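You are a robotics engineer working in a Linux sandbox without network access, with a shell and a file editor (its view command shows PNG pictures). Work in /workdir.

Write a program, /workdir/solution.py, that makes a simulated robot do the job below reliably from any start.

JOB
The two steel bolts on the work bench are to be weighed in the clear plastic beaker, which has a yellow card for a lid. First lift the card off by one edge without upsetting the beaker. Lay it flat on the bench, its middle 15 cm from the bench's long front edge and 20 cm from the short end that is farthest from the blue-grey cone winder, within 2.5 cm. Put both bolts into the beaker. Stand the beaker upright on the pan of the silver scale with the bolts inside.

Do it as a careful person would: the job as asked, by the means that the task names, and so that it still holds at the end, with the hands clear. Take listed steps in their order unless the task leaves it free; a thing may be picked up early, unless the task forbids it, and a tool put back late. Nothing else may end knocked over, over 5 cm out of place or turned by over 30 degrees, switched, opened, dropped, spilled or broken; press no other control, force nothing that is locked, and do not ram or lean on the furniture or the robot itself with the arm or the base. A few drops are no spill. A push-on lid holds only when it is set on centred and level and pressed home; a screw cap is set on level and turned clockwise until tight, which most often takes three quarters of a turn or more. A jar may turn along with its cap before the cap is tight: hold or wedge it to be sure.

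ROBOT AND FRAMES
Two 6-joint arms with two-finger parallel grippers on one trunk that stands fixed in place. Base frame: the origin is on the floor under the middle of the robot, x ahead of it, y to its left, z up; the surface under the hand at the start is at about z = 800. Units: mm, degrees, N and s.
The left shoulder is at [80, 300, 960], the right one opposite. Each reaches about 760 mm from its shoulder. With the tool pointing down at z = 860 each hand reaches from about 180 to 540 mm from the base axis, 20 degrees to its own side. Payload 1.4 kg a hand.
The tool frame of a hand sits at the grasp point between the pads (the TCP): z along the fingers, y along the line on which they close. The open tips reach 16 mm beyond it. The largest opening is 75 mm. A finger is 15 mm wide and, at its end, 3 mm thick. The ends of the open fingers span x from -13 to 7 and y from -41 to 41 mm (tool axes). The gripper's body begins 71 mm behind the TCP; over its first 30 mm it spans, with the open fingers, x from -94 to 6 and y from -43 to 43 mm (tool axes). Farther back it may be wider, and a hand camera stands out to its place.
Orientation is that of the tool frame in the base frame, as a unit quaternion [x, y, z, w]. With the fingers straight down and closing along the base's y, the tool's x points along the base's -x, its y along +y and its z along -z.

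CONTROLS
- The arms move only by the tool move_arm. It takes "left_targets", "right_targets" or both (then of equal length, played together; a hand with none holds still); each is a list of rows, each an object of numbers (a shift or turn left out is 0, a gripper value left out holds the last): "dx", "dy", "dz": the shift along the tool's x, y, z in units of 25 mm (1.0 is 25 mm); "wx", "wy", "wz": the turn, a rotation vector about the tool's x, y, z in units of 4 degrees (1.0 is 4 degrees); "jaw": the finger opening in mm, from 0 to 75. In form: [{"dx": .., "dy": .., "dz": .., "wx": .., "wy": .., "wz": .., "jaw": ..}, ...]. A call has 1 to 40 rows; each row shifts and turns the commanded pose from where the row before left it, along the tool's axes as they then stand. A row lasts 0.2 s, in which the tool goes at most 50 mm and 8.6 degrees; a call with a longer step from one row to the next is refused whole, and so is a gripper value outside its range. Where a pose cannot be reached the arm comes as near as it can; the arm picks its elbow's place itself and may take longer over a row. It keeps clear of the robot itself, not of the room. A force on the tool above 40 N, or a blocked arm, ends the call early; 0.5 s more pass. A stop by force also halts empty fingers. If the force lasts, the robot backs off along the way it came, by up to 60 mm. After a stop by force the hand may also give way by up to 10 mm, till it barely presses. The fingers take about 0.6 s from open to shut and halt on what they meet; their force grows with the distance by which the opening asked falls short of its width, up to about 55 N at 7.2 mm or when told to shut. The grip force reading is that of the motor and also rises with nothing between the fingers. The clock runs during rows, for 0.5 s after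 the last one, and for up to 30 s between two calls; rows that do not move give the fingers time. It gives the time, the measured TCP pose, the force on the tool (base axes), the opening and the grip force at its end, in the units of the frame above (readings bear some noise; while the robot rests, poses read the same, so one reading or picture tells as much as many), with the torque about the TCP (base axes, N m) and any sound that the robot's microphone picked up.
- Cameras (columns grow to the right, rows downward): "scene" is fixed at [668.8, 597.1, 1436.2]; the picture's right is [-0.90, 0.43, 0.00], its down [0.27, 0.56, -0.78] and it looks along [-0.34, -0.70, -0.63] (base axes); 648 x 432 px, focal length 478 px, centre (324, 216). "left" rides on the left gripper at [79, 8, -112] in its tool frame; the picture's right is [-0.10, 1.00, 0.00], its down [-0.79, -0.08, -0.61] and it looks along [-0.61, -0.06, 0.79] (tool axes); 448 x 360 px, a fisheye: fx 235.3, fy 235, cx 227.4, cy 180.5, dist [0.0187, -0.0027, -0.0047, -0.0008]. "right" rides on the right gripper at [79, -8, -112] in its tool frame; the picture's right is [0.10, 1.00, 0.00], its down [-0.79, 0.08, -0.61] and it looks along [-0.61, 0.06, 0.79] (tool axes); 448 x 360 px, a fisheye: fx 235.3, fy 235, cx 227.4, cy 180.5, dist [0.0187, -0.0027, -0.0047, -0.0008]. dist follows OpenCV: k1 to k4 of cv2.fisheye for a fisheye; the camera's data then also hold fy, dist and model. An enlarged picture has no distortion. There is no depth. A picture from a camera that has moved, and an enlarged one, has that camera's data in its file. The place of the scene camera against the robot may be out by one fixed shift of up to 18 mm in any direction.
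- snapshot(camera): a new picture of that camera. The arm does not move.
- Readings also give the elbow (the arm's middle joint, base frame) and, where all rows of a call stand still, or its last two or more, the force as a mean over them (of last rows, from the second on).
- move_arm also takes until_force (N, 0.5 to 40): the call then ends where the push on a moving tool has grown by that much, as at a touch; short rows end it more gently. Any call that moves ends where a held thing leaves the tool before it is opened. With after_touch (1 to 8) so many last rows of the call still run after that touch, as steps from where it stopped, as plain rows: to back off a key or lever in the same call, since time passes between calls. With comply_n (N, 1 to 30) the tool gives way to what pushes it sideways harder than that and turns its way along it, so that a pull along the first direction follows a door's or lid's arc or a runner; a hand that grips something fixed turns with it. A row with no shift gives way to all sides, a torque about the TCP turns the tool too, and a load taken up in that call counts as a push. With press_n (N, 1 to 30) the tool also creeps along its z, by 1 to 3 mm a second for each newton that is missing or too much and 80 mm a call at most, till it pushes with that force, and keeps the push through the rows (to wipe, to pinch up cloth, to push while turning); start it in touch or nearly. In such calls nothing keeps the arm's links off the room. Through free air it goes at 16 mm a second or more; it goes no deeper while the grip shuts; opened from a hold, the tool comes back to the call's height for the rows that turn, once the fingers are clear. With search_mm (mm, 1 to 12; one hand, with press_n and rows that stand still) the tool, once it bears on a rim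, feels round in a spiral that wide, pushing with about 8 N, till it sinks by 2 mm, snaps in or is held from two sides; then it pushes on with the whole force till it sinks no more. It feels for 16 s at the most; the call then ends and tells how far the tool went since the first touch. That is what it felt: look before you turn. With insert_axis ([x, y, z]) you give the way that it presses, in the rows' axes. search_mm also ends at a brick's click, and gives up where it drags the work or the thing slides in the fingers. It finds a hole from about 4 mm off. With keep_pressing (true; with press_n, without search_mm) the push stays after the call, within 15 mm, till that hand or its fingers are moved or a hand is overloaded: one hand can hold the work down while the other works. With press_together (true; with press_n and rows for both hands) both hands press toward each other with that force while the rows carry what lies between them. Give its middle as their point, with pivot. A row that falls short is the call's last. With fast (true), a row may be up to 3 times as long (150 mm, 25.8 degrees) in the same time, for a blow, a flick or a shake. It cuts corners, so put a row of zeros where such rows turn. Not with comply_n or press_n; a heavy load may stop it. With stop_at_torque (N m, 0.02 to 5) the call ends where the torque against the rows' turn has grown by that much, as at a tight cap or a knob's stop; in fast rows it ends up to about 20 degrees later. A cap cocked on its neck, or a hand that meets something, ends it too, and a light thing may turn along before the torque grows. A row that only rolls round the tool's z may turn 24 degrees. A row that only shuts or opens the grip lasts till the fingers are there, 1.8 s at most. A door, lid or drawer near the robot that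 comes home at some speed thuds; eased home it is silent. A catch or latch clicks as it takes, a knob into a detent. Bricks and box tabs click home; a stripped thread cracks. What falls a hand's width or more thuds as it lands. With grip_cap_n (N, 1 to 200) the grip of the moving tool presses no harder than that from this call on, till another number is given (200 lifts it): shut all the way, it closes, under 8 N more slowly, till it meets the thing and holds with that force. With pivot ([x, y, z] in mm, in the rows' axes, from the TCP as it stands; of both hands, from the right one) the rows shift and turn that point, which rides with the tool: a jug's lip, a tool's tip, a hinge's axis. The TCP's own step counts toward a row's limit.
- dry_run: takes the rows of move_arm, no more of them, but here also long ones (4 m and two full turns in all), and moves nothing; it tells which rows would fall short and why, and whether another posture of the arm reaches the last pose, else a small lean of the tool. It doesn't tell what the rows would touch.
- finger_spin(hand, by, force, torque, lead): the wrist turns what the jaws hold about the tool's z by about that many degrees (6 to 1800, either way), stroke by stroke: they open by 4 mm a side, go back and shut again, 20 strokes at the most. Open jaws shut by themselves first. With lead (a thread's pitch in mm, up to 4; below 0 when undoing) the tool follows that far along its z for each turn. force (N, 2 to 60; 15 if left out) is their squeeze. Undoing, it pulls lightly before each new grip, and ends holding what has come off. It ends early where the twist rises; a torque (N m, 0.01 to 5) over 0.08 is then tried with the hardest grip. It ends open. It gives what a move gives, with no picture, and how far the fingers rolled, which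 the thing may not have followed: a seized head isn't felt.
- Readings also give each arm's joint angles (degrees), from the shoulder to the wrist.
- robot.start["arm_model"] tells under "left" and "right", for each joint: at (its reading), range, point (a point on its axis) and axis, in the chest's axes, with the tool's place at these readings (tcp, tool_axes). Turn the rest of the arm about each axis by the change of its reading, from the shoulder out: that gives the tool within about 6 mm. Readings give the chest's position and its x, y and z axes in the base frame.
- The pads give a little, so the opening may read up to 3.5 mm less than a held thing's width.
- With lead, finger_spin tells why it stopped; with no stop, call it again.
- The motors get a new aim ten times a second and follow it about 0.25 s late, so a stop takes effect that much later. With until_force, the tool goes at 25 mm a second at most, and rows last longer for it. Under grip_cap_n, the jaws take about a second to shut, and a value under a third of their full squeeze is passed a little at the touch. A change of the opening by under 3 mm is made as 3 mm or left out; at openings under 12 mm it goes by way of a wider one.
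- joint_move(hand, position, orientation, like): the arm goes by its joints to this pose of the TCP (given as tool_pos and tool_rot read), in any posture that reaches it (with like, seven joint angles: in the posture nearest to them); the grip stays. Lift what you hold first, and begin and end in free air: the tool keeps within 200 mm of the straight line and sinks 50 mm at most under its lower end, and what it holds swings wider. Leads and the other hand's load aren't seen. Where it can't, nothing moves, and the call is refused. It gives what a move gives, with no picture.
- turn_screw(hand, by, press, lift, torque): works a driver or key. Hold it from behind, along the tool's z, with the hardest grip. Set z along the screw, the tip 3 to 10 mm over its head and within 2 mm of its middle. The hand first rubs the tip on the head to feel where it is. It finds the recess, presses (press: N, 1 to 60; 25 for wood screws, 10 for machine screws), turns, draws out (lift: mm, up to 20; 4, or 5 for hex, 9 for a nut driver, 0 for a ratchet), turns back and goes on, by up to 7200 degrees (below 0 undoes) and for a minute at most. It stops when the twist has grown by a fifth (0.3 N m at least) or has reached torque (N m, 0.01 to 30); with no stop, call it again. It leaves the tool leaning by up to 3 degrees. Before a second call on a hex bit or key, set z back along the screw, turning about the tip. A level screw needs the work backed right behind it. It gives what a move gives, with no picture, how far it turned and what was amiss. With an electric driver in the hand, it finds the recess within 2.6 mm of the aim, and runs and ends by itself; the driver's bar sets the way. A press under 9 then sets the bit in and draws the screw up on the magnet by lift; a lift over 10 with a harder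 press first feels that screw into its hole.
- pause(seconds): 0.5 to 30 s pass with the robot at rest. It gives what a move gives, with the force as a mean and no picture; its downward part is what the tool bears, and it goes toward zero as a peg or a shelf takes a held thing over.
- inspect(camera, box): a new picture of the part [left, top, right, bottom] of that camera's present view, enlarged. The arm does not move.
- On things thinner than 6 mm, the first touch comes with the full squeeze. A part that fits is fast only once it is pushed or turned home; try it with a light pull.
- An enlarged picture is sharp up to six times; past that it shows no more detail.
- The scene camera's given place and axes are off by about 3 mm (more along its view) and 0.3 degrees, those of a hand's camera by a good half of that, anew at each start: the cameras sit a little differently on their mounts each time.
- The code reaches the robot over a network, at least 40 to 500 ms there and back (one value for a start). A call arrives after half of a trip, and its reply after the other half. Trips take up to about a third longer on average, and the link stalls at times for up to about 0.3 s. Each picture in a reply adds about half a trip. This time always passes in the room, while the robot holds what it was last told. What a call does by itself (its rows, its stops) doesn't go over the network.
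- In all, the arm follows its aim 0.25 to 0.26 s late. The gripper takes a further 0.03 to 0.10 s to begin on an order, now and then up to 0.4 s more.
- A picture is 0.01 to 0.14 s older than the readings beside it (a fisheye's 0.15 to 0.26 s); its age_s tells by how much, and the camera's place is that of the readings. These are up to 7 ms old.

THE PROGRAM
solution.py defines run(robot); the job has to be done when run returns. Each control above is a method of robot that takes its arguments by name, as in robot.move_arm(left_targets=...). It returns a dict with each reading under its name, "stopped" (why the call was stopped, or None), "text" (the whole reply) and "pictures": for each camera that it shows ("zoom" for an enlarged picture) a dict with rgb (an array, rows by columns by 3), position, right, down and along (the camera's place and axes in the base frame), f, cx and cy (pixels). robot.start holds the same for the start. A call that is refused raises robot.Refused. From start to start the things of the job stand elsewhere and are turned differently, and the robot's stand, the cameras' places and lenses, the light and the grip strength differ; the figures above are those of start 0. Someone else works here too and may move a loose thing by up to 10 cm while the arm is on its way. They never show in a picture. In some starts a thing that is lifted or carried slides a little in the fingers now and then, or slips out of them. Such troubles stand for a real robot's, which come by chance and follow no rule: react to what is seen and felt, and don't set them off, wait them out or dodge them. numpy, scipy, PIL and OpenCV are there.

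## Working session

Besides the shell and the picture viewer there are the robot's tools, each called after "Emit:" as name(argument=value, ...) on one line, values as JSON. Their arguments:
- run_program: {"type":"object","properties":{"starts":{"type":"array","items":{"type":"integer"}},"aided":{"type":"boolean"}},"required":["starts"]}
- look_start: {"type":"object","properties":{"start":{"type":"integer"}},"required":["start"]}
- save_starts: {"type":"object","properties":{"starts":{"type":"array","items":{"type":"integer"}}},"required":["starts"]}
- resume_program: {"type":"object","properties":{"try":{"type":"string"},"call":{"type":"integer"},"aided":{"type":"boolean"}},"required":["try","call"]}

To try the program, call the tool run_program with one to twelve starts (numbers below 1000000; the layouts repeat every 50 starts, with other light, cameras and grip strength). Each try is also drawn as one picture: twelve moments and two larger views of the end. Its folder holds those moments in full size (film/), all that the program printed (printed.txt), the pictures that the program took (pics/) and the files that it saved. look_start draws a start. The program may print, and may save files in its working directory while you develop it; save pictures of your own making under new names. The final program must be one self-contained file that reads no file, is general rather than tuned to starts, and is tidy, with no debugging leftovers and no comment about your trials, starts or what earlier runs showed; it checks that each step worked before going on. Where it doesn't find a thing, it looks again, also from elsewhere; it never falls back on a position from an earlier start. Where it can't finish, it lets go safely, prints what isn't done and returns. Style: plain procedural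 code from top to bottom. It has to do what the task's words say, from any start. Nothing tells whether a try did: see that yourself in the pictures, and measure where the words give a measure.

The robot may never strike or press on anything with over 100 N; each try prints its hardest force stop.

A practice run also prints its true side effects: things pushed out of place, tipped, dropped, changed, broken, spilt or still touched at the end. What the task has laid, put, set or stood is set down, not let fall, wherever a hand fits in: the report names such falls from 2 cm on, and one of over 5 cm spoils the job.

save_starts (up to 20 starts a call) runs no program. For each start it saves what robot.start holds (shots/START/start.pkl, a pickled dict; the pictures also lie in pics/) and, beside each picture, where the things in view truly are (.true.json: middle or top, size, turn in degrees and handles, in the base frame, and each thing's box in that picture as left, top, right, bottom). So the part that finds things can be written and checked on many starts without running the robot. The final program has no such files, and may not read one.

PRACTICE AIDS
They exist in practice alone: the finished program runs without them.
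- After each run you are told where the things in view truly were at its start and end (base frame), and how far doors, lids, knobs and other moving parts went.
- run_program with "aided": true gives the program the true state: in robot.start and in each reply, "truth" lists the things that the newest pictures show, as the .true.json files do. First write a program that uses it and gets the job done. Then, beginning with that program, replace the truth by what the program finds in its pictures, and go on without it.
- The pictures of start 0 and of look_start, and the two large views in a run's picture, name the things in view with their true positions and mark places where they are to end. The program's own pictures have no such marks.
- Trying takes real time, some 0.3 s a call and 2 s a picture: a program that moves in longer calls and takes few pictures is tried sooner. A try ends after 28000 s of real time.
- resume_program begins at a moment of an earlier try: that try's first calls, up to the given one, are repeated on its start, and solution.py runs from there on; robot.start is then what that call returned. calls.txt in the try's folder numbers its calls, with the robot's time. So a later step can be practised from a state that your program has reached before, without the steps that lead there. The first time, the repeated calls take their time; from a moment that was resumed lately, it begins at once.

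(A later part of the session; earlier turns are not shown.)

```bash
cd /workdir; cat > tab.py <<'E'
import json,pickle,numpy as np
for s in range(40):
    T={}
    for c in ['scene','left','right']:
        for t in json.load(open(f'shots/{s}/pics/000_{c}.true.json'))['things']:
            key=(t['name'],tuple(t.get('centre',t.get('top'))))
            T[key]=t
    d=pickle.load(open(f'shots/{s}/start.pkl','rb'))
    o=f'{s:2d} '
    for nm in ['work bench top','measuring beaker','batch record card','steel bolt','bench scale pan','bench scale']:
        for k,t in T.items():
            if k[0]==nm: o+=f"{nm.split()[-1][:5]} {[int(v) for v in k[1]]} {int(t.get('yaw'))} " + (f"{[int(v) for v in t['size']]} " if nm!='bench scale' else '') + (f"tilt{t['tilt']} " if t.get('tilt') else '')
    print(o)
    print('     cam',d['pictures']['scene']['position'],d['pictures']['scene']['along'],d['pictures']['scene']['f'],d['left_tool_pos'],d['right_tool_pos'],d['chest position'])
    print('     ',[(k[0],[int(v) for v in k[1]]) for k in T if k[0] not in ['work bench top','measuring beaker','batch record card','steel bolt','bench scale pan','bench scale']])
E
python3 tab.py
```

```text
 0 top [570, 350, 800] -90 [1440, 420] beake [489, -50, 843] 129 [70, 68, 85] card [489, -50, 886] 129 [127, 76, 2] bolt [479, 27, 813] -116 [17, 17, 26] bolt [391, -37, 813] 98 [17, 17, 26] pan [558, 200, 818] -90 [146, 140] scale [540, 200, 809] -90 
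     cam [ 668.8  597.1 1436.2] [-0.337  -0.7032 -0.6261] 478.5 [397.7, 299.3, 884.8] [397.7, -303.2, 884.4] [0.1, 0.1, 960.0]
      [('bench scale tare button', [454, 145, 819]), ('quilt swatch', [710, 210, 808]), ('thickness gauge needle', [726, 397, 935]), ('gauge plunger', [760, 400, 983]), ('nearly empty cone', [710, 590, 884])]
 1 top [570, 400, 800] -90 [1440, 420] beake [566, 9, 843] 58 [70, 68, 85] card [566, 9, 886] 58 [127, 76, 2] bolt [373, 53, 813] -177 [17, 17, 26] bolt [423, -2, 813] -11 [17, 17, 26] pan [558, 250, 818] -90 [146, 140] scale [540, 250, 809] -90 
     cam [ 838.5 -175.9 1671.6] [-0.4701  0.2551 -0.845 ] 593.5 [397.0, 299.8, 885.6] [397.7, -300.0, 884.4] [-0.2, -0.1, 959.9]
      [('bench scale tare button', [454, 195, 819]), ('quilt swatch', [710, 260, 808]), ('thickness gauge needle', [726, 447, 935]), ('gauge plunger', [760, 450, 983])]
 2 top [620, 350, 800] -90 [1440, 420] beake [609, 15, 843] -158 [70, 68, 85] card [609, 15, 886] -158 [127, 76, 2] bolt [451, -40, 813] 157 [17, 17, 26] bolt [424, 106, 813] 38 [17, 17, 26] pan [608, 200, 818] -90 [146, 140] scale [590, 200, 809] -90 
     cam [ 879.5 -339.1 1560.5] [-0.5331  0.4252 -0.7314] 593.5 [396.2, 299.9, 887.1] [398.1, -300.0, 884.4] [0.0, -0.1, 960.0]
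      [('bench scale tare button', [504, 145, 819]), ('quilt swatch', [760, 210, 808]), ('thickness gauge needle', [776, 397, 935]), ('gauge plunger', [810, 400, 983])]
 3 top [520, 350, 800] -90 [1440, 420] beake [396, -44, 843] 97 [70, 68, 85] card [396, -44, 886] 97 [127, 76, 2] bolt [507, -89, 813] -105 [17, 17, 26] bolt [339, 91, 813] -65 [17, 17, 26] pan [508, 200, 818] -90 [146, 140] scale [490, 200, 809] -90 
     cam [ 832.2  285.7 1549.3] [-0.5858 -0.3427 -0.7344] 473.7 [397.2, 298.3, 885.5] [397.6, -300.7, 884.7] [0.1, 0.0, 960.0]
      [('bench scale tare button', [404, 145, 819]), ('quilt swatch', [660, 210, 808]), ('thickness gauge needle', [676, 397, 935]), ('gauge plunger', [710, 400, 983]), ('nearly empty cone', [660, 590, 884])]
 4 top [520, 350, 800] -90 [1440, 420] beake [429, -51, 843] 111 [70, 68, 85] card [429, -51, 886] 111 [127, 76, 2] bolt [348, -1, 813] -6 [17, 17, 26] bolt [340, 45, 813] -43 [17, 17, 26] pan [508, 200, 818] -90 [146, 140] scale [490, 200, 809] -90 
     cam [ 949.2  240.4 1438.6] [-0.7278 -0.2974 -0.618 ] 488.6 [397.3, 300.7, 885.7] [398.3, -302.8, 884.6] [-0.1, 0.1, 960.0]
      [('bench scale tare button', [404, 145, 819]), ('quilt swatch', [660, 210, 808]), ('thickness gauge needle', [676, 397, 935]), ('gauge plunger', [710, 400, 983]), ('nearly empty cone', [660, 590, 884])]
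 5 top [570, 350, 800] -90 [1440, 420] beake [563, 46, 843] -169 [70, 68, 85] card [563, 46, 886] -169 [127, 76, 2] bolt [352, -65, 813] 89 [17, 17, 26] bolt [405, -103, 813] 163 [17, 17, 26] pan [558, 200, 818] -90 [146, 140] scale [540, 200, 809] -90 
     cam [ 835.5  510.7 1408.5] [-0.4759 -0.6325 -0.6112] 536.5 [396.8, 299.1, 885.8] [398.4, -299.6, 884.4] [0.0, -0.0, 960.1]
      [('bench scale tare button', [454, 145, 819]), ('quilt swatch', [710, 210, 808]), ('gauge plunger', [760, 400, 983]), ('nearly empty cone', [710, 590, 884])]
 6 top [570, 350, 800] -90 [1440, 420] beake [536, 61, 843] -3 [70, 68, 85] card [536, 61, 886] -3 [127, 76, 2] bolt [497, -71, 813] 99 [17, 17, 26] bolt [415, 21, 813] -148 [17, 17, 26] pan [558, 200, 818] -90 [146, 140] scale [540, 200, 809] -90 
     cam [ 926.4  -77.  1583.2] [-0.6357  0.1245 -0.7618] 579.4 [397.1, 300.5, 885.0] [398.1, -300.4, 884.4] [-0.0, -0.2, 960.0]
      [('bench scale tare button', [454, 145, 819]), ('quilt swatch', [710, 210, 808]), ('thickness gauge needle', [726, 397, 935]), ('gauge plunger', [760, 400, 983]), ('nearly empty cone', [710, 590, 884])]
 7 top [470, 400, 800] -90 [1440, 420] beake [426, 92, 843] 100 [70, 68, 85] card [426, 92, 886] 100 [127, 76, 2] bolt [316, -152, 813] 13 [17, 17, 26] bolt [272, 79, 813] 159 [17, 17, 26] pan [458, 250, 818] -90 [146, 140] scale [440, 250, 809] -90 
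     cam [ 704.5 -212.6 1671.1] [-0.4821  0.3127 -0.8184] 593.5 [399.1, 302.8, 888.7] [398.1, -297.6, 884.2] [0.1, 0.1, 960.1]
      [('bench scale tare button', [354, 195, 819]), ('quilt swatch', [610, 260, 808]), ('thickness gauge needle', [626, 447, 935]), ('gauge plunger', [660, 450, 983]), ('nearly empty cone', [610, 640, 884]), ('sponge', [760, 90, 816]), ('print button', [823, 198, 897])]
 8 top [570, 350, 800] -90 [1440, 420] beake [533, 55, 843] -80 [70, 68, 85] card [533, 55, 886] -80 [127, 76, 2] bolt [354, -78, 813] 58 [17, 17, 26] bolt [399, 98, 813] -146 [17, 17, 26] pan [558, 200, 818] -90 [146, 140] scale [540, 200, 809] -90 
     cam [ 946.6  352.2 1436. ] [-0.6499 -0.4257 -0.6296] 522.5 [397.7, 303.0, 885.5] [396.6, -300.6, 884.2] [0.1, -0.1, 960.1]
      [('bench scale tare button', [454, 145, 819]), ('quilt swatch', [710, 210, 808]), ('thickness gauge needle', [726, 397, 935]), ('gauge plunger', [760, 400, 983]), ('nearly empty cone', [710, 590, 884])]
 9 top [570, 350, 800] -90 [1440, 420] beake [522, -25, 843] -147 [70, 68, 85] card [522, -25, 886] -147 [127, 76, 2] bolt [377, -187, 813] 108 [17, 17, 26] bolt [405, 114, 813] -44 [17, 17, 26] pan [558, 200, 818] -90 [146, 140] scale [540, 200, 809] -90 
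     cam [ 992.7  196.2 1476.4] [-0.708  -0.2404 -0.6641] 507.6 [396.9, 300.6, 884.8] [394.0, -301.9, 884.7] [0.1, 0.0, 959.9]
      [('bench scale tare button', [454, 145, 819]), ('quilt swatch', [710, 210, 808]), ('thickness gauge needle', [726, 397, 935]), ('gauge plunger', [760, 400, 983]), ('nearly empty cone', [710, 590, 884])]
10 top [520, 350, 800] -90 [1440, 420] beake [544, 16, 843] -140 [70, 68, 85] card [544, 16, 886] -140 [127, 76, 2] bolt [345, -52, 813] 127 [17, 17, 26] bolt [457, -55, 813] -54 [17, 17, 26] pan [508, 200, 818] -90 [146, 140] scale [490, 200, 809] -90 
     cam [ 604.4  452.4 1605.5] [-0.2792 -0.5402 -0.7939] 582.6 [398.0, 297.3, 885.7] [398.2, -300.1, 884.6] [-0.2, 0.0, 959.8]
      [('bench scale tare button', [404, 145, 819]), ('quilt swatch', [660, 210, 808]), ('thickness gauge needle', [676, 397, 935]), ('gauge plunger', [710, 400, 983]), ('nearly empty cone', [660, 590, 884])]
11 top [520, 350, 800] -90 [1440, 420] beake [609, 23, 843] 13 [70, 68, 85] card [609, 23, 886] 13 [127, 76, 2] bolt [359, -99, 813] -110 [17, 17, 26] bolt [429, 45, 813] -31 [17, 17, 26] pan [508, 200, 818] -90 [146, 140] scale [490, 200, 809] -90 
     cam [1045.4  177.1 1439.5] [-0.7701 -0.1937 -0.6078] 593.5 [398.4, 297.2, 885.1] [396.5, -299.2, 884.4] [-0.1, 0.2, 960.0]
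      [('bench scale tare button', [404, 145, 819]), ('quilt swatch', [660, 210, 808]), ('thickness gauge needle', [676, 397, 935]), ('gauge plunger', [710, 400, 983]), ('nearly empty cone', [660, 590, 884])]
12 top [570, 300, 800] -90 [1440, 420] beake [486, -45, 843] 62 [70, 68, 85] card [486, -45, 886] 62 [127, 76, 2] bolt [370, -6, 813] -28 [17, 17, 26] bolt [392, -82, 813] 68 [17, 17, 26] pan [558, 150, 818] -90 [146, 140] scale [540, 150, 809] -90 
     cam [ 781.  -322.7 1575.8] [-0.4918  0.382  -0.7825] 558.5 [397.9, 297.3, 885.3] [397.5, -300.3, 884.3] [-0.2, -0.2, 960.2]
      [('bench scale tare button', [454, 95, 819]), ('thickness gauge needle', [726, 347, 935]), ('quilt swatch', [710, 160, 808]), ('gauge plunger', [760, 350, 983]), ('nearly empty cone', [710, 540, 884]), ('quilt swatch', [470, 700, 811])]
13 top [570, 350, 800] -90 [1440, 420] beake [540, -10, 843] -90 [70, 68, 85] card [540, -10, 886] -90 [127, 76, 2] bolt [552, -167, 813] -152 [17, 17, 26] bolt [393, -86, 813] 133 [17, 17, 26] pan [558, 200, 818] -90 [146, 140] scale [540, 200, 809] -90 
     cam [ 755.8  281.5 1646.6] [-0.424  -0.3175 -0.8482] 520.2 [399.7, 297.2, 885.1] [396.6, -300.2, 884.5] [-0.1, 0.0, 959.8]
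      [('bench scale tare button', [454, 145, 819]), ('quilt swatch', [710, 210, 808]), ('thickness gauge needle', [726, 397, 935]), ('gauge plunger', [760, 400, 983]), ('nearly empty cone', [710, 590, 884])]
14 top [570, 300, 800] -90 [1440, 420] beake [440, -6, 843] -89 [70, 68, 85] card [440, -6, 886] -89 [127, 76, 2] bolt [394, -131, 813] -75 [17, 17, 26] bolt [446, -67, 813] -105 [17, 17, 26] pan [558, 150, 818] -90 [146, 140] scale [540, 150, 809] -90 
     cam [ 802.7 -233.7 1619.2] [-0.535   0.2866 -0.7948] 545.3 [397.8, 299.5, 885.0] [397.6, -299.1, 884.3] [0.0, -0.0, 960.1]
      [('bench scale tare button', [454, 95, 819]), ('thickness gauge needle', [726, 347, 935]), ('quilt swatch', [710, 160, 808]), ('gauge plunger', [760, 350, 983]), ('nearly empty cone', [710, 540, 884]), ('quilt swatch', [470, 700, 811])]
15 top [520, 300, 800] -90 [1440, 420] beake [472, -56, 843] 164 [70, 68, 85] card [472, -56, 886] 164 [127, 76, 2] bolt [368, -144, 813] 6 [17, 17, 26] bolt [347, -87, 813] 83 [17, 17, 26] pan [508, 150, 818] -90 [146, 140] scale [490, 150, 809] -90 
     cam [ 876.1  343.2 1436.8] [-0.6416 -0.4452 -0.6246] 523.5 [399.0, 300.8, 885.0] [398.3, -298.5, 884.7] [0.2, 0.1, 960.1]
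      [('bench scale tare button', [404, 95, 819]), ('thickness gauge needle', [676, 347, 935]), ('quilt swatch', [660, 160, 808]), ('gauge plunger', [710, 350, 983]), ('nearly empty cone', [660, 540, 884]), ('quilt swatch', [420, 700, 811])]
16 top [570, 300, 800] -90 [1440, 420] beake [463, -67, 843] -6 [70, 68, 85] card [463, -67, 886] -6 [127, 76, 2] bolt [398, -116, 813] -79 [17, 17, 26] bolt [508, -157, 813] -134 [17, 17, 26] pan [558, 150, 818] -90 [146, 140] scale [540, 150, 809] -90 
     cam [ 910.5 -497.  1877.7] [-0.443   0.4107 -0.7969] 593.5 [397.7, 299.9, 885.2] [397.9, -299.6, 884.3] [0.1, -0.1, 960.1]
      [('bench scale tare button', [454, 95, 819]), ('thickness gauge needle', [726, 347, 935]), ('quilt swatch', [710, 160, 808]), ('gauge plunger', [760, 350, 983]), ('nearly empty cone', [710, 540, 884]), ('quilt swatch', [470, 700, 811])]
17 top [520, 350, 800] -90 [1440, 420] beake [631, 28, 843] 56 [70, 68, 85] card [631, 28, 886] 56 [127, 76, 2] bolt [345, 13, 813] -106 [17, 17, 26] bolt [442, -91, 813] 134 [17, 17, 26] pan [508, 200, 818] -90 [146, 140] scale [490, 200, 809] -90 
     cam [1089.3   74.7 1424. ] [-0.7998 -0.0711 -0.596 ] 592.7 [396.8, 303.3, 885.7] [398.2, -301.7, 884.6] [-0.0, -0.0, 960.0]
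      [('bench scale tare button', [404, 145, 819]), ('quilt swatch', [660, 210, 808]), ('thickness gauge needle', [676, 397, 935]), ('gauge plunger', [710, 400, 983]), ('nearly empty cone', [660, 590, 884])]
18 top [470, 400, 800] -90 [1440, 420] beake [568, 72, 843] -13 [70, 68, 85] card [568, 72, 886] -13 [127, 76, 2] bolt [291, -167, 813] -152 [17, 17, 26] bolt [309, -56, 813] 19 [17, 17, 26] pan [458, 250, 818] -90 [146, 140] scale [440, 250, 809] -90 
     cam [1176.5  -64.9 1815.6] [-0.6773  0.104  -0.7283] 593.5 [397.2, 303.0, 886.0] [398.0, -303.2, 884.6] [-0.1, 0.2, 960.0]
      [('bench scale tare button', [354, 195, 819]), ('quilt swatch', [610, 260, 808]), ('thickness gauge needle', [626, 447, 935]), ('gauge plunger', [660, 450, 983]), ('nearly empty cone', [610, 640, 884]), ('sponge', [760, 90, 816]), ('print button', [823, 198, 897])]
19 top [520, 350, 800] -90 [1440, 420] beake [459, -3, 843] 161 [70, 68, 85] card [459, -3, 886] 161 [127, 76, 2] bolt [346, 32, 813] -158 [17, 17, 26] bolt [431, 77, 813] 19 [17, 17, 26] pan [508, 200, 818] -90 [146, 140] scale [490, 200, 809] -90 
     cam [ 952.1  193.4 1499.5] [-0.7034 -0.2319 -0.6719] 516.7 [400.2, 299.3, 885.8] [398.2, -302.8, 884.5] [0.0, -0.2, 960.0]
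      [('bench scale tare button', [404, 145, 819]), ('quilt swatch', [660, 210, 808]), ('thickness gauge needle', [676, 397, 935]), ('gauge plunger', [710, 400, 983]), ('nearly empty cone', [660, 590, 884])]
20 top [520, 350, 800] -90 [1440, 420] beake [458, 11, 843] -177 [70, 68, 85] card [458, 11, 886] -177 [127, 76, 2] bolt [483, -81, 813] 92 [17, 17, 26] bolt [304, 126, 813] 72 [17, 17, 26] pan [508, 200, 818] -90 [146, 140] scale [490, 200, 809] -90 
     cam [ 885.9  216.8 1516.9] [-0.6402 -0.2729 -0.7181] 496.4 [399.5, 302.8, 885.1] [395.0, -301.0, 884.5] [0.1, -0.0, 960.0]
      [('bench scale tare button', [404, 145, 819]), ('quilt swatch', [660, 210, 808]), ('thickness gauge needle', [676, 397, 935]), ('gauge plunger', [710, 400, 983]), ('nearly empty cone', [660, 590, 884])]
21 top [570, 300, 800] -90 [1440, 420] beake [672, -60, 843] 167 [70, 68, 85] card [672, -60, 886] 167 [127, 76, 2] bolt [355, -46, 813] 78 [17, 17, 26] bolt [481, -32, 813] 144 [17, 17, 26] pan [558, 150, 818] -90 [146, 140] scale [540, 150, 809] -90 
     cam [ 860.   407.3 1559.9] [-0.4707 -0.51   -0.7199] 593.5 [399.6, 302.8, 885.2] [398.6, -300.9, 884.6] [0.1, -0.1, 960.0]
      [('bench scale tare button', [454, 95, 819]), ('thickness gauge needle', [726, 347, 935]), ('quilt swatch', [710, 160, 808]), ('gauge plunger', [760, 350, 983]), ('nearly empty cone', [710, 540, 884]), ('quilt swatch', [470, 700, 811])]
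22 top [520, 300, 800] -90 [1440, 420] beake [640, -61, 843] 109 [70, 68, 85] card [640, -61, 886] 109 [127, 76, 2] bolt [378, 15, 813] 145 [17, 17, 26] bolt [431, -25, 813] 132 [17, 17, 26] pan [508, 150, 818] -90 [146, 140] scale [490, 150, 809] -90 
     cam [ 828.9  491.3 1474.8] [-0.4735 -0.6088 -0.6365] 593.5 [396.7, 302.4, 884.9] [395.5, -302.2, 884.6] [0.1, 0.1, 960.2]
      [('bench scale tare button', [404, 95, 819]), ('thickness gauge needle', [676, 347, 935]), ('quilt swatch', [660, 160, 808]), ('gauge plunger', [710, 350, 983]), ('nearly empty cone', [660, 540, 884]), ('quilt swatch', [420, 700, 811])]
23 top [570, 400, 800] -90 [1440, 420] beake [662, -8, 843] -174 [70, 68, 85] card [662, -8, 886] -174 [127, 76, 2] bolt [418, -21, 813] 175 [17, 17, 26] bolt [377, 190, 813] 126 [17, 17, 26] pan [558, 250, 818] -90 [146, 140] scale [540, 250, 809] -90 
     cam [ 921.7 -494.  1407.9] [-0.518   0.6587 -0.5457] 593.5 [397.1, 302.7, 885.4] [397.6, -303.2, 884.6] [-0.1, 0.0, 960.2]
      [('bench scale tare button', [454, 195, 819]), ('quilt swatch', [710, 260, 808]), ('thickness gauge needle', [726, 447, 935]), ('gauge plunger', [760, 450, 983])]
24 top [520, 350, 800] -90 [1440, 420] beake [588, -45, 843] 64 [70, 68, 85] card [588, -45, 886] 64 [127, 76, 2] bolt [367, 44, 813] -154 [17, 17, 26] bolt [351, 152, 813] 6 [17, 17, 26] pan [508, 200, 818] -90 [146, 140] scale [490, 200, 809] -90 
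     cam [ 861.   408.2 1460.2] [-0.5776 -0.4949 -0.6492] 553.1 [398.6, 299.9, 885.7] [397.8, -302.7, 884.4] [0.0, -0.1, 960.0]
      [('bench scale tare button', [404, 145, 819]), ('quilt swatch', [660, 210, 808]), ('thickness gauge needle', [676, 397, 935]), ('gauge plunger', [710, 400, 983]), ('nearly empty cone', [660, 590, 884])]
25 top [470, 400, 800] -90 [1440, 420] beake [503, 11, 843] 56 [70, 68, 85] card [503, 11, 886] 56 [127, 76, 2] bolt [321, 23, 813] -13 [17, 17, 26] bolt [466, 124, 813] 9 [17, 17, 26] pan [458, 250, 818] -90 [146, 140] scale [440, 250, 809] -90 
     cam [1037.   596.3 1735.8] [-0.5718 -0.4741 -0.6695] 593.5 [397.9, 297.2, 885.2] [396.8, -297.2, 884.2] [0.0, 0.1, 960.1]
      [('bench scale tare button', [354, 195, 819]), ('quilt swatch', [610, 260, 808]), ('thickness gauge needle', [626, 447, 935]), ('gauge plunger', [660, 450, 983]), ('nearly empty cone', [610, 640, 884]), ('sponge', [760, 90, 816]), ('print button', [823, 198, 897])]
26 top [570, 300, 800] -90 [1440, 420] beake [425, -4, 843] 60 [70, 68, 85] card [425, -4, 886] 60 [127, 76, 2] bolt [415, -135, 813] -10 [17, 17, 26] bolt [521, -122, 813] -163 [17, 17, 26] pan [558, 150, 818] -90 [146, 140] scale [540, 150, 809] -90 
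     cam [ 836.   425.5 1466.9] [-0.5358 -0.5412 -0.6481] 523.6 [397.2, 297.5, 883.8] [398.4, -302.8, 884.2] [-0.0, 0.0, 960.0]
      [('bench scale tare button', [454, 95, 819]), ('thickness gauge needle', [726, 347, 935]), ('quilt swatch', [710, 160, 808]), ('gauge plunger', [760, 350, 983]), ('nearly empty cone', [710, 540, 884]), ('quilt swatch', [470, 700, 811])]
27 top [520, 350, 800] -90 [1440, 420] beake [422, 49, 843] -52 [70, 68, 85] card [422, 49, 886] -52 [127, 76, 2] bolt [508, -92, 813] -127 [17, 17, 26] bolt [384, -60, 813] 68 [17, 17, 26] pan [508, 200, 818] -90 [146, 140] scale [490, 200, 809] -90 
     cam [ 812.2 -407.8 1501.8] [-0.5672  0.5029 -0.6522] 564.8 [397.9, 298.2, 885.4] [393.3, -302.9, 884.1] [0.0, -0.0, 960.1]
      [('bench scale tare button', [404, 145, 819]), ('quilt swatch', [660, 210, 808]), ('thickness gauge needle', [676, 397, 935]), ('gauge plunger', [710, 400, 983]), ('nearly empty cone', [660, 590, 884])]
28 top [520, 300, 800] -90 [1440, 420] beake [444, -52, 843] 11 [70, 68, 85] card [444, -52, 886] 11 [127, 76, 2] bolt [476, -126, 813] 179 [17, 17, 26] bolt [364, -170, 813] -124 [17, 17, 26] pan [508, 150, 818] -90 [146, 140] scale [490, 150, 809] -90 
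     cam [1231.6 -241.  1647. ] [-0.7757  0.1947 -0.6003] 593.5 [395.0, 300.6, 886.5] [398.0, -300.2, 884.9] [0.0, 0.1, 959.9]
      [('bench scale tare button', [404, 95, 819]), ('thickness gauge needle', [676, 347, 935]), ('quilt swatch', [660, 160, 808]), ('gauge plunger', [710, 350, 983]), ('nearly empty cone', [660, 540, 884]), ('quilt swatch', [420, 700, 811])]
29 top [520, 400, 800] -90 [1440, 420] beake [496, 96, 843] -33 [70, 68, 85] card [496, 96, 886] -33 [127, 76, 2] bolt [418, 28, 813] -126 [17, 17, 26] bolt [522, 5, 813] 126 [17, 17, 26] pan [508, 250, 818] -90 [146, 140] scale [490, 250, 809] -90 
     cam [ 853.2 -228.3 1622.3] [-0.5709  0.317  -0.7573] 593.5 [398.0, 302.9, 885.4] [397.7, -299.5, 884.2] [0.1, 0.0, 960.1]
      [('bench scale tare button', [404, 195, 819]), ('quilt swatch', [660, 260, 808]), ('thickness gauge needle', [676, 447, 935]), ('gauge plunger', [710, 450, 983]), ('nearly empty cone', [660, 640, 884])]
30 top [570, 300, 800] -90 [1440, 420] beake [590, -128, 843] 80 [70, 68, 85] card [590, -128, 886] 80 [127, 76, 2] bolt [369, -58, 813] -178 [17, 17, 26] bolt [395, 52, 813] -136 [17, 17, 26] pan [558, 150, 818] -90 [146, 140] scale [540, 150, 809] -90 
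     cam [ 910.5 -237.6 1535.1] [-0.6063  0.2693 -0.7482] 506.6 [397.1, 300.4, 885.8] [398.0, -300.1, 884.7] [0.1, 0.1, 960.0]
      [('bench scale tare button', [454, 95, 819]), ('thickness gauge needle', [726, 347, 935]), ('quilt swatch', [710, 160, 808]), ('gauge plunger', [760, 350, 983]), ('nearly empty cone', [710, 540, 884]), ('quilt swatch', [470, 700, 811])]
31 top [470, 350, 800] -90 [1440, 420] beake [522, -14, 843] -57 [70, 68, 85] card [522, -14, 886] -57 [127, 76, 2] bolt [342, 34, 813] 53 [17, 17, 26] bolt [296, 80, 813] -179 [17, 17, 26] pan [458, 200, 818] -90 [146, 140] scale [440, 200, 809] -90 
     cam [ 846.5 -474.4 1890. ] [-0.4121  0.4347 -0.8008] 593.5 [397.5, 297.3, 884.9] [396.3, -299.6, 884.4] [-0.0, 0.0, 960.3]
      [('bench scale tare button', [354, 145, 819]), ('quilt swatch', [610, 210, 808]), ('thickness gauge needle', [626, 397, 935]), ('gauge plunger', [660, 400, 983]), ('nearly empty cone', [610, 590, 884]), ('sewing oil bottle', [830, -185, 879]), ('sponge', [760, 40, 816])]
32 top [470, 400, 800] -90 [1440, 420] beake [553, 95, 843] -130 [70, 68, 85] card [553, 95, 886] -130 [127, 76, 2] bolt [320, -52, 813] -108 [17, 17, 26] bolt [439, 6, 813] 156 [17, 17, 26] pan [458, 250, 818] -90 [146, 140] scale [440, 250, 809] -90 
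     cam [ 786.8 -494.9 1486.9] [-0.4712  0.6428 -0.6039] 593.5 [398.3, 297.8, 884.4] [395.3, -300.5, 883.9] [-0.2, 0.0, 960.0]
      [('bench scale tare button', [354, 195, 819]), ('quilt swatch', [610, 260, 808]), ('thickness gauge needle', [626, 447, 935]), ('gauge plunger', [660, 450, 983]), ('nearly empty cone', [610, 640, 884]), ('sponge', [760, 90, 816]), ('print button', [823, 198, 897])]
33 top [520, 350, 800] -90 [1440, 420] beake [613, -43, 843] 2 [70, 68, 85] card [613, -43, 886] 2 [127, 76, 2] bolt [401, -64, 813] 175 [17, 17, 26] bolt [528, 73, 813] -102 [17, 17, 26] pan [508, 200, 818] -90 [146, 140] scale [490, 200, 809] -90 
     cam [1061.3  -53.6 1455.6] [-0.7685  0.0778 -0.6351] 584.8 [397.9, 300.3, 885.9] [399.1, -300.8, 884.9] [0.0, 0.1, 960.0]
      [('bench scale tare button', [404, 145, 819]), ('quilt swatch', [660, 210, 808]), ('thickness gauge needle', [676, 397, 935]), ('gauge plunger', [710, 400, 983]), ('nearly empty cone', [660, 590, 884])]
34 top [520, 350, 800] -90 [1440, 420] beake [529, 12, 843] 171 [70, 68, 85] card [529, 12, 886] 171 [127, 76, 2] bolt [391, -120, 813] 85 [17, 17, 26] bolt [330, -10, 813] -32 [17, 17, 26] pan [508, 200, 818] -90 [146, 140] scale [490, 200, 809] -90 
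     cam [ 969.9 -257.5 1400.2] [-0.7657  0.3236 -0.5559] 593.5 [399.3, 299.9, 887.1] [394.7, -300.3, 885.1] [0.0, -0.0, 959.8]
      [('bench scale tare button', [404, 145, 819]), ('quilt swatch', [660, 210, 808]), ('thickness gauge needle', [676, 397, 935]), ('gauge plunger', [710, 400, 983]), ('nearly empty cone', [660, 590, 884])]
35 top [520, 350, 800] -90 [1440, 420] beake [514, -58, 843] 18 [70, 68, 85] card [514, -58, 886] 18 [127, 76, 2] bolt [396, 44, 813] 11 [17, 17, 26] bolt [396, 1, 813] 30 [17, 17, 26] pan [508, 200, 818] -90 [146, 140] scale [490, 200, 809] -90 
     cam [ 960.  -128.8 1496. ] [-0.716   0.1882 -0.6723] 588.4 [397.8, 300.4, 884.9] [397.9, -299.7, 884.5] [0.1, -0.1, 960.0]
      [('bench scale tare button', [404, 145, 819]), ('quilt swatch', [660, 210, 808]), ('gauge plunger', [710, 400, 983]), ('nearly empty cone', [660, 590, 884])]
36 top [520, 300, 800] -90 [1440, 420] beake [607, -16, 843] -18 [70, 68, 85] card [607, -16, 886] -18 [127, 76, 2] bolt [342, -172, 813] 108 [17, 17, 26] bolt [484, -136, 813] -154 [17, 17, 26] pan [508, 150, 818] -90 [146, 140] scale [490, 150, 809] -90 
     cam [1014.1 -239.8 1454.5] [-0.73    0.2492 -0.6365] 572.1 [396.8, 302.8, 885.0] [396.8, -300.2, 884.4] [0.1, 0.2, 960.0]
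      [('bench scale tare button', [404, 95, 819]), ('thickness gauge needle', [676, 347, 935]), ('quilt swatch', [660, 160, 808]), ('gauge plunger', [710, 350, 983]), ('nearly empty cone', [660, 540, 884]), ('quilt swatch', [420, 700, 811])]
37 top [520, 350, 800] -90 [1440, 420] beake [546, -28, 843] -91 [70, 68, 85] card [546, -28, 886] -91 [127, 76, 2] bolt [366, -172, 813] -5 [17, 17, 26] bolt [325, 134, 813] 165 [17, 17, 26] pan [508, 200, 818] -90 [146, 140] scale [490, 200, 809] -90 
     cam [ 866.5 -377.3 1449. ] [-0.6268  0.4734 -0.6189] 593.5 [395.4, 301.7, 886.7] [394.3, -302.9, 884.4] [-0.0, -0.0, 960.0]
      [('bench scale tare button', [404, 145, 819]), ('quilt swatch', [660, 210, 808]), ('thickness gauge needle', [676, 397, 935]), ('gauge plunger', [710, 400, 983]), ('nearly empty cone', [660, 590, 884])]
38 top [470, 300, 800] -90 [1440, 420] beake [438, 12, 843] -82 [70, 68, 85] card [438, 12, 886] -82 [127, 76, 2] bolt [327, -128, 813] 156 [17, 17, 26] bolt [357, 17, 813] 118 [17, 17, 26] pan [458, 150, 818] -90 [146, 140] scale [440, 150, 809] -90 
     cam [ 851.8  415.9 1374.3] [-0.6542 -0.5302 -0.5393] 562.9 [396.4, 297.6, 886.0] [397.6, -299.9, 884.2] [-0.0, 0.0, 959.9]
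      [('bench scale tare button', [354, 95, 819]), ('quilt swatch', [610, 160, 808]), ('gauge plunger', [660, 350, 983]), ('nearly empty cone', [610, 540, 884]), ('quilt swatch', [370, 700, 811]), ('nearly empty cone', [740, 540, 884]), ('sewing oil bottle', [830, -235, 879]), ('thread cone', [800, -120, 884]), ('oil bottle cap', [830, -235, 953])]
39 top [570, 300, 800] -90 [1440, 420] beake [559, -32, 843] 82 [70, 68, 85] card [559, -32, 886] 82 [127, 76, 2] bolt [374, -6, 813] 125 [17, 17, 26] bolt [353, 83, 813] 143 [17, 17, 26] pan [558, 150, 818] -90 [146, 140] scale [540, 150, 809] -90 
     cam [1019.1  127.  1399.8] [-0.7681 -0.2194 -0.6016] 509.4 [398.1, 301.5, 884.9] [398.0, -302.8, 884.6] [0.1, 0.1, 960.0]
      [('bench scale tare button', [454, 95, 819]), ('thickness gauge needle', [726, 347, 935]), ('quilt swatch', [710, 160, 808]), ('gauge plunger', [760, 350, 983]), ('nearly empty cone', [710, 540, 884]), ('quilt swatch', [470, 700, 811])]
```

```bash
cd /workdir; cat > mont.py <<'E'
import sys,cv2,numpy as np
def mont(files,cols,out,scale=1,labels=None):
    ims=[cv2.imread(f) if isinstance(f,str) else f for f in files]
    h=max(i.shape[0] for i in ims);w=max(i.shape[1] for i in ims)
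    rows=(len(ims)+cols-1)//cols
    M=np.zeros((rows*h,cols*w,3),np.uint8)
    for k,i in enumerate(ims):
        i=i.copy()
        cv2.putText(i,str(labels[k] if labels else k),(3,14),0,0.5,(0,0,255),1)
        M[k//cols*h:k//cols*h+i.shape[0],k%cols*w:k%cols*w+i.shape[1]]=i
    if scale!=1: M=cv2.resize(M,None,fx=scale,fy=scale,interpolation=cv2.INTER_AREA if scale<1 else cv2.INTER_CUBIC)
    cv2.imwrite(out,M)
if __name__=='__main__':
    mont(sys.argv[3:],int(sys.argv[2]),sys.argv[1],labels=[f.split('/')[-1][:-4] for f in sys.argv[3:]])
E
mkdir -p v; python3 -c "
from mont import mont
for k in range(4):
    mont([f'shots/{s}/pics/000_scene.png' for s in range(k*9,k*9+9)],3,f'v/m{k}.png',labels=list(range(k*9,k*9+9)))
"
```

```text
(no output)
```

View /workdir/v/m0.png

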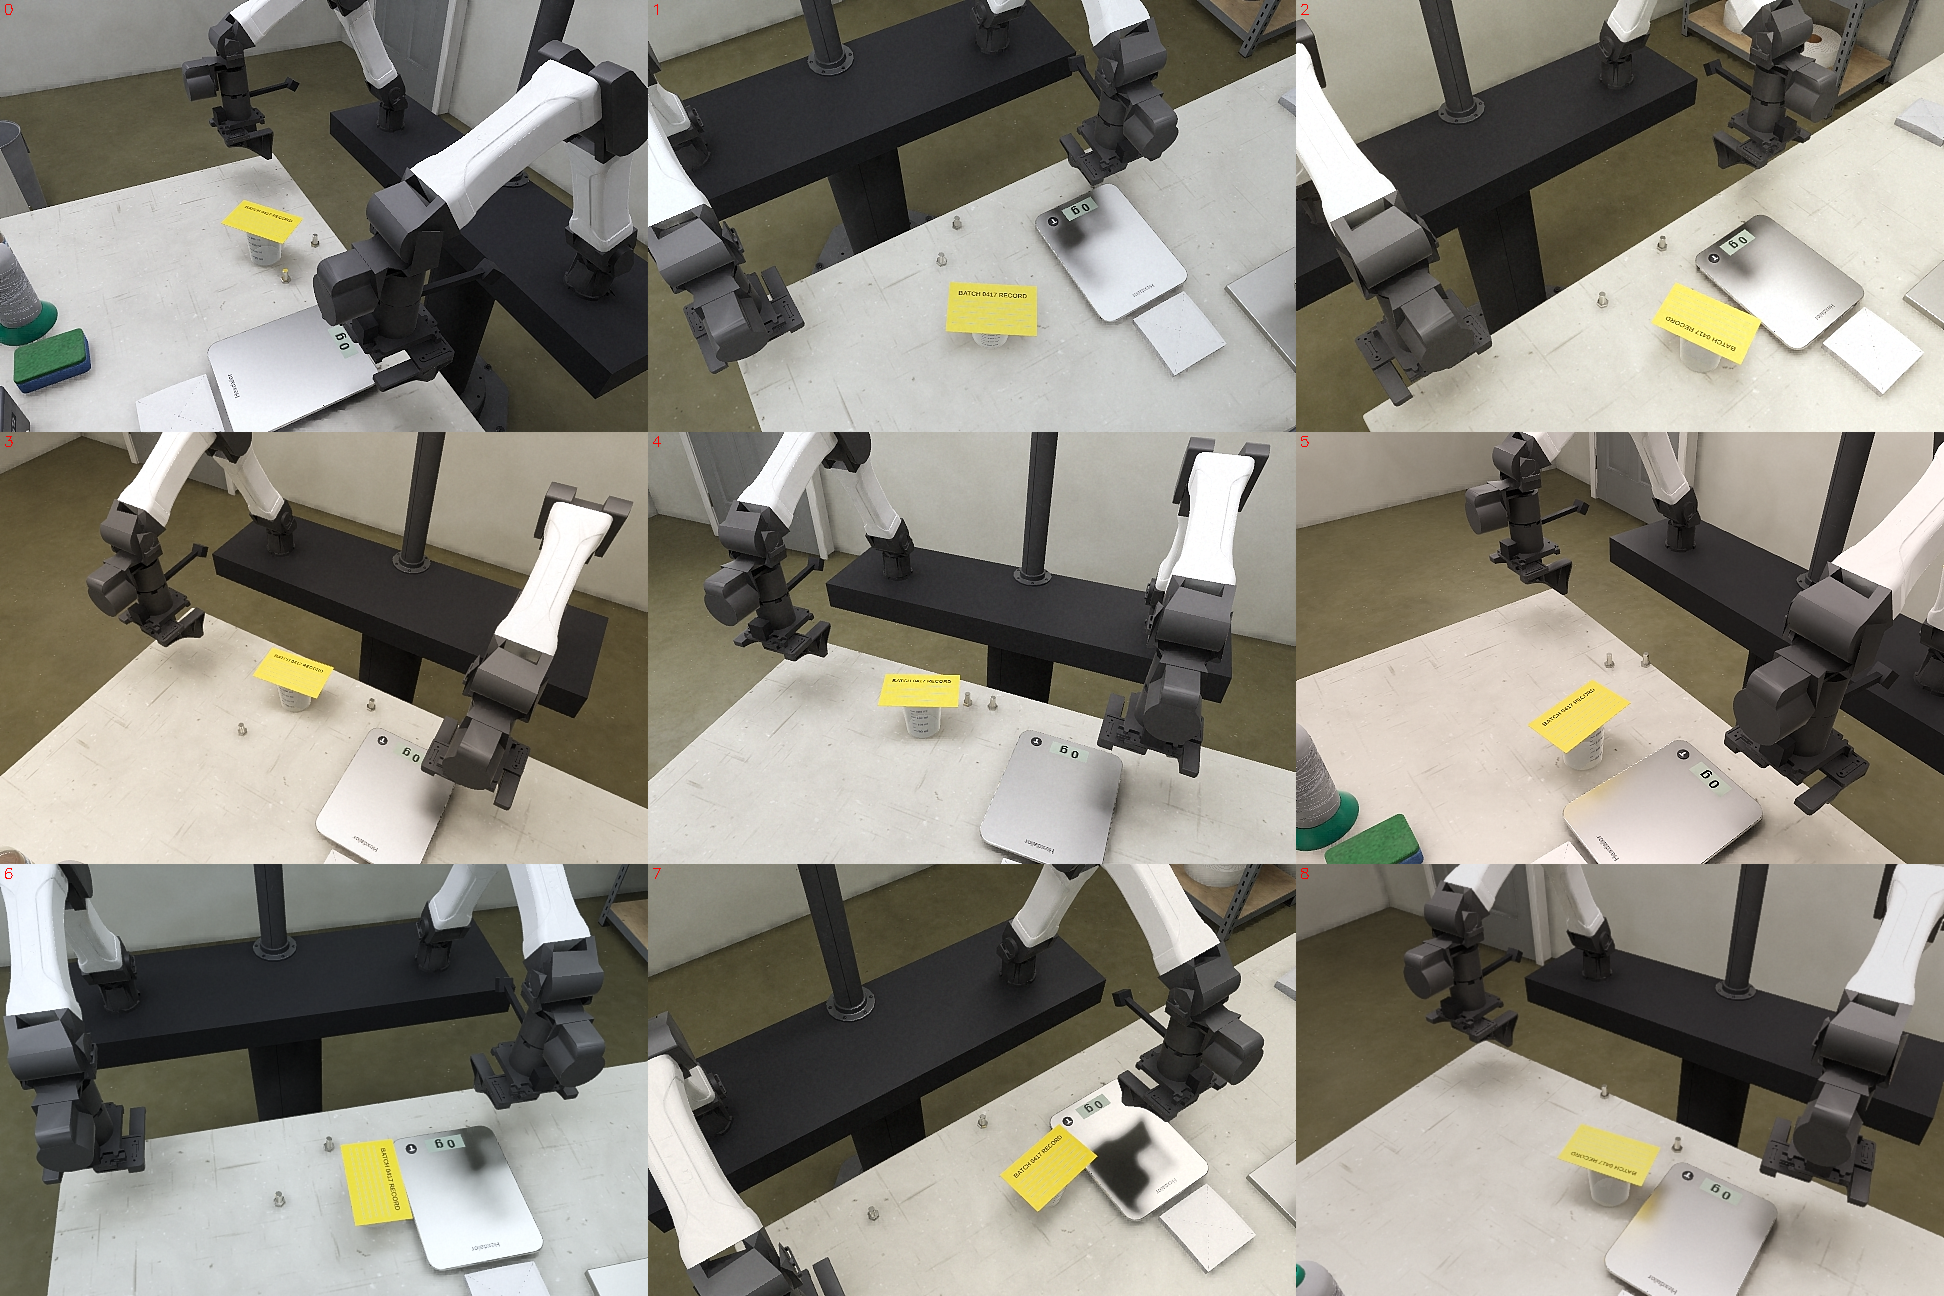

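View /workdir/v/m2.png

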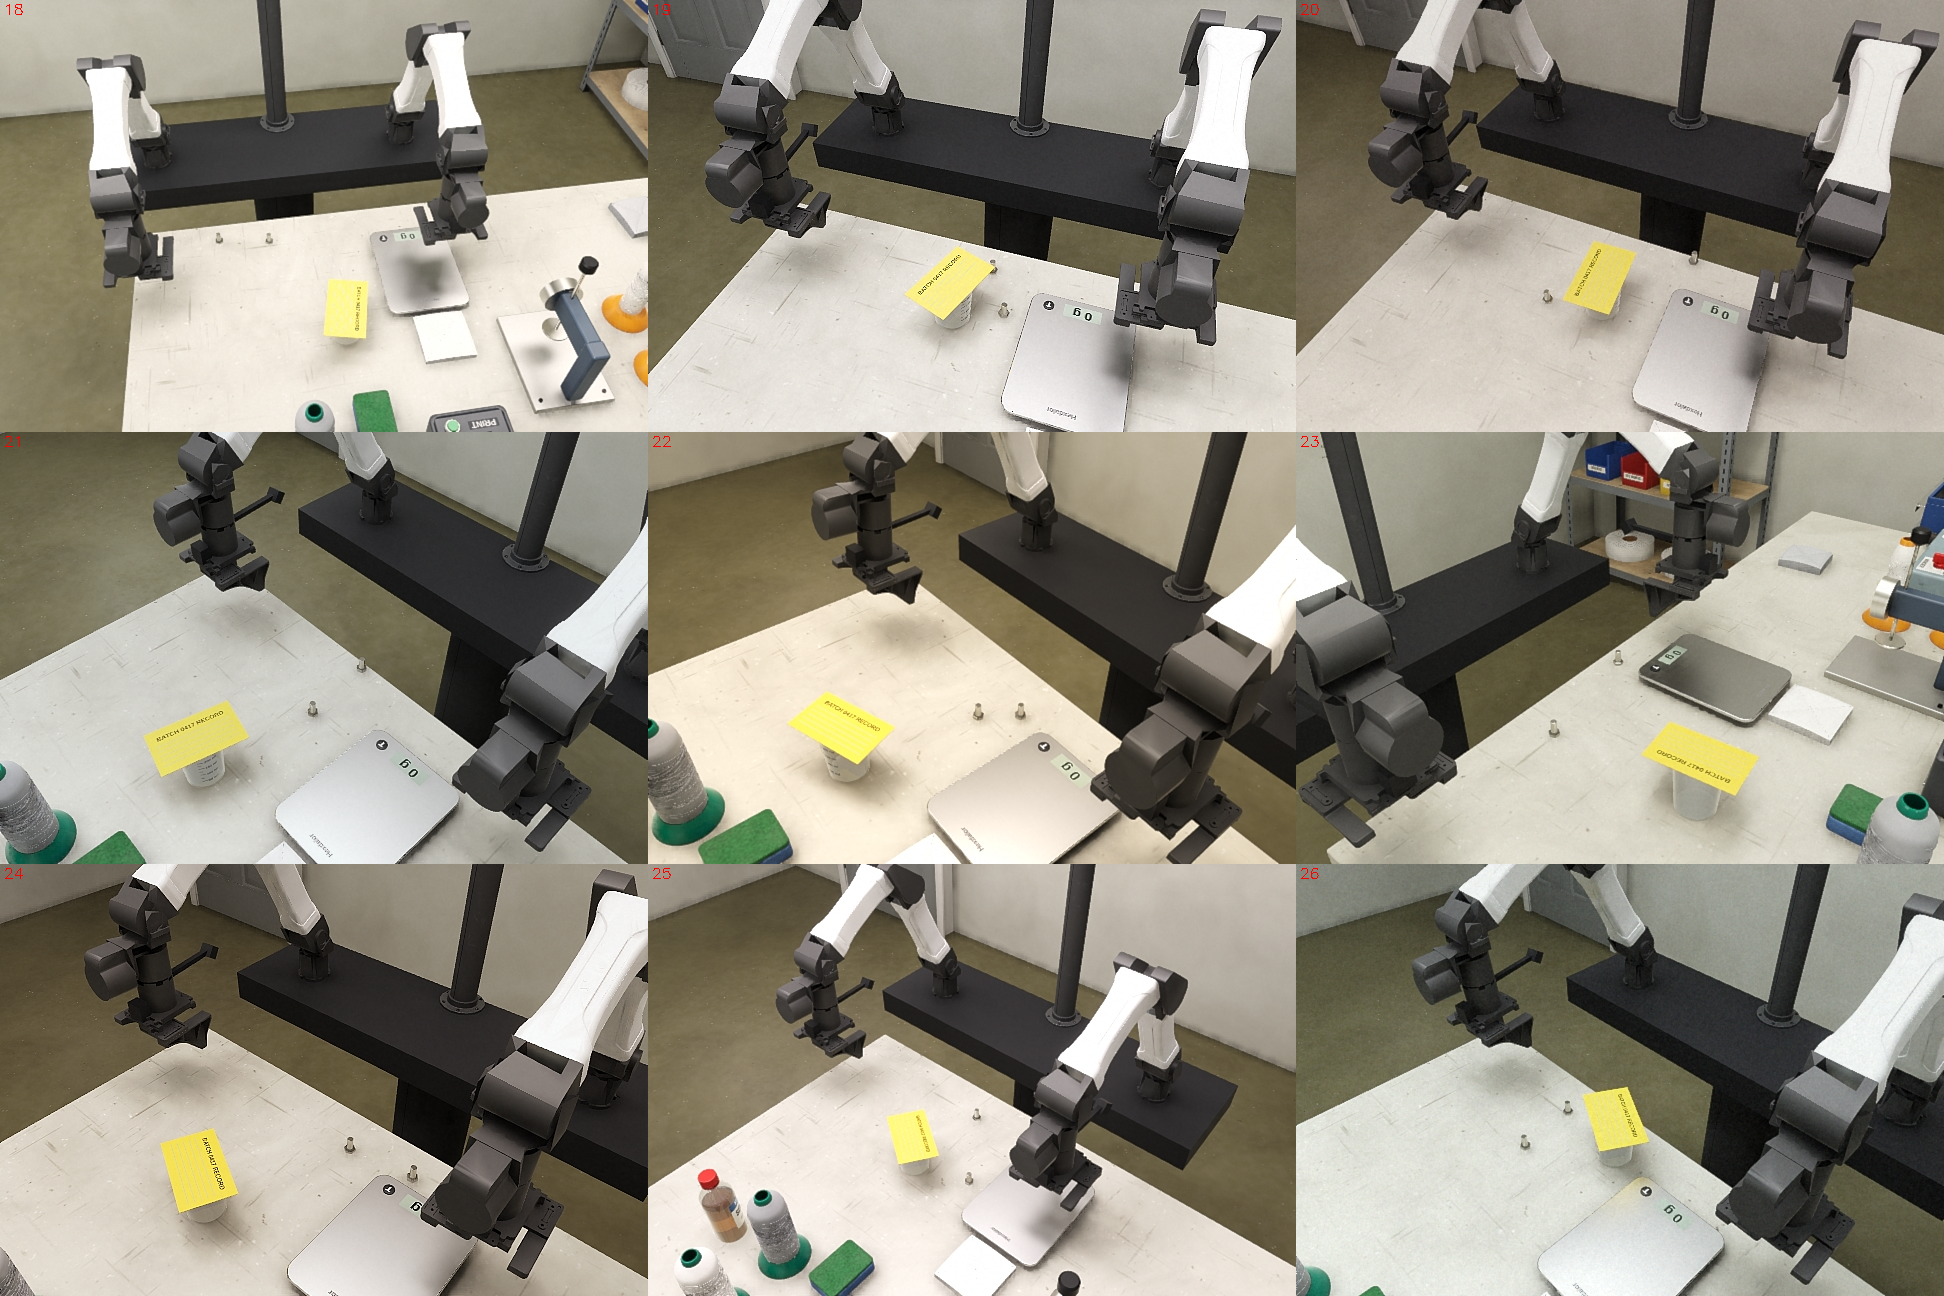

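```bash
cd /workdir; cat > solution.py <<'E'
import numpy as np, pickle, time
from scipy.spatial.transform import Rotation as Rot
def proj(c,p):
    d=np.array(p,float)-c['position']
    return np.array([c['cx']+c['f']*d@c['right']/(d@c['along']),c['cy']+c['f']*d@c['down']/(d@c['along'])])
def run(robot):
    s=robot.start; c=s['pictures']['scene']
    print([a for a in dir(robot) if not a.startswith('_')])
    T=s['truth']; print(type(T)); print(T)
    def zoom(p,w):
        u=proj(c,p); r=robot.inspect(camera='scene',box=[int(u[0]-w*1.5),int(u[1]-w),int(u[0]+w*1.5),int(u[1]+w)])
        z=r['pictures']['zoom']; print({k:(v if k!='rgb' else v.shape) for k,v in z.items()}, r.get('time'), list(r.keys()))
    zoom([429,-51,850],45)
    zoom([345,20,813],25)
    zoom([400,-300,930],60)
    zoom([400,300,930],60)
    r=robot.move_arm(right_targets=[dict(dz=-1)]*4); print(r['text'], r['pictures'].keys())
    r=robot.move_arm(right_targets=[dict()]*2); print(r['text'], r['pictures'].keys())
    r=robot.move_arm(right_targets=[dict(dz=1)]*4); print(r['text'], r['pictures'].keys())
    r=robot.move_arm(right_targets=[dict(jaw=0)]); print(r['text'], r['pictures'].keys())
    r=robot.inspect(camera='right',box=[150,100,300,220]);z=r['pictures']['zoom']; print({k:(v if k!='rgb' else v.shape) for k,v in z.items()}, r['text'])
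    r=robot.dry_run(right_targets=[dict(dx=-10)]); print(r)
    r=robot.snapshot(camera='left'); print(r['text'],r.keys())
E
```

```text
(no output)
```

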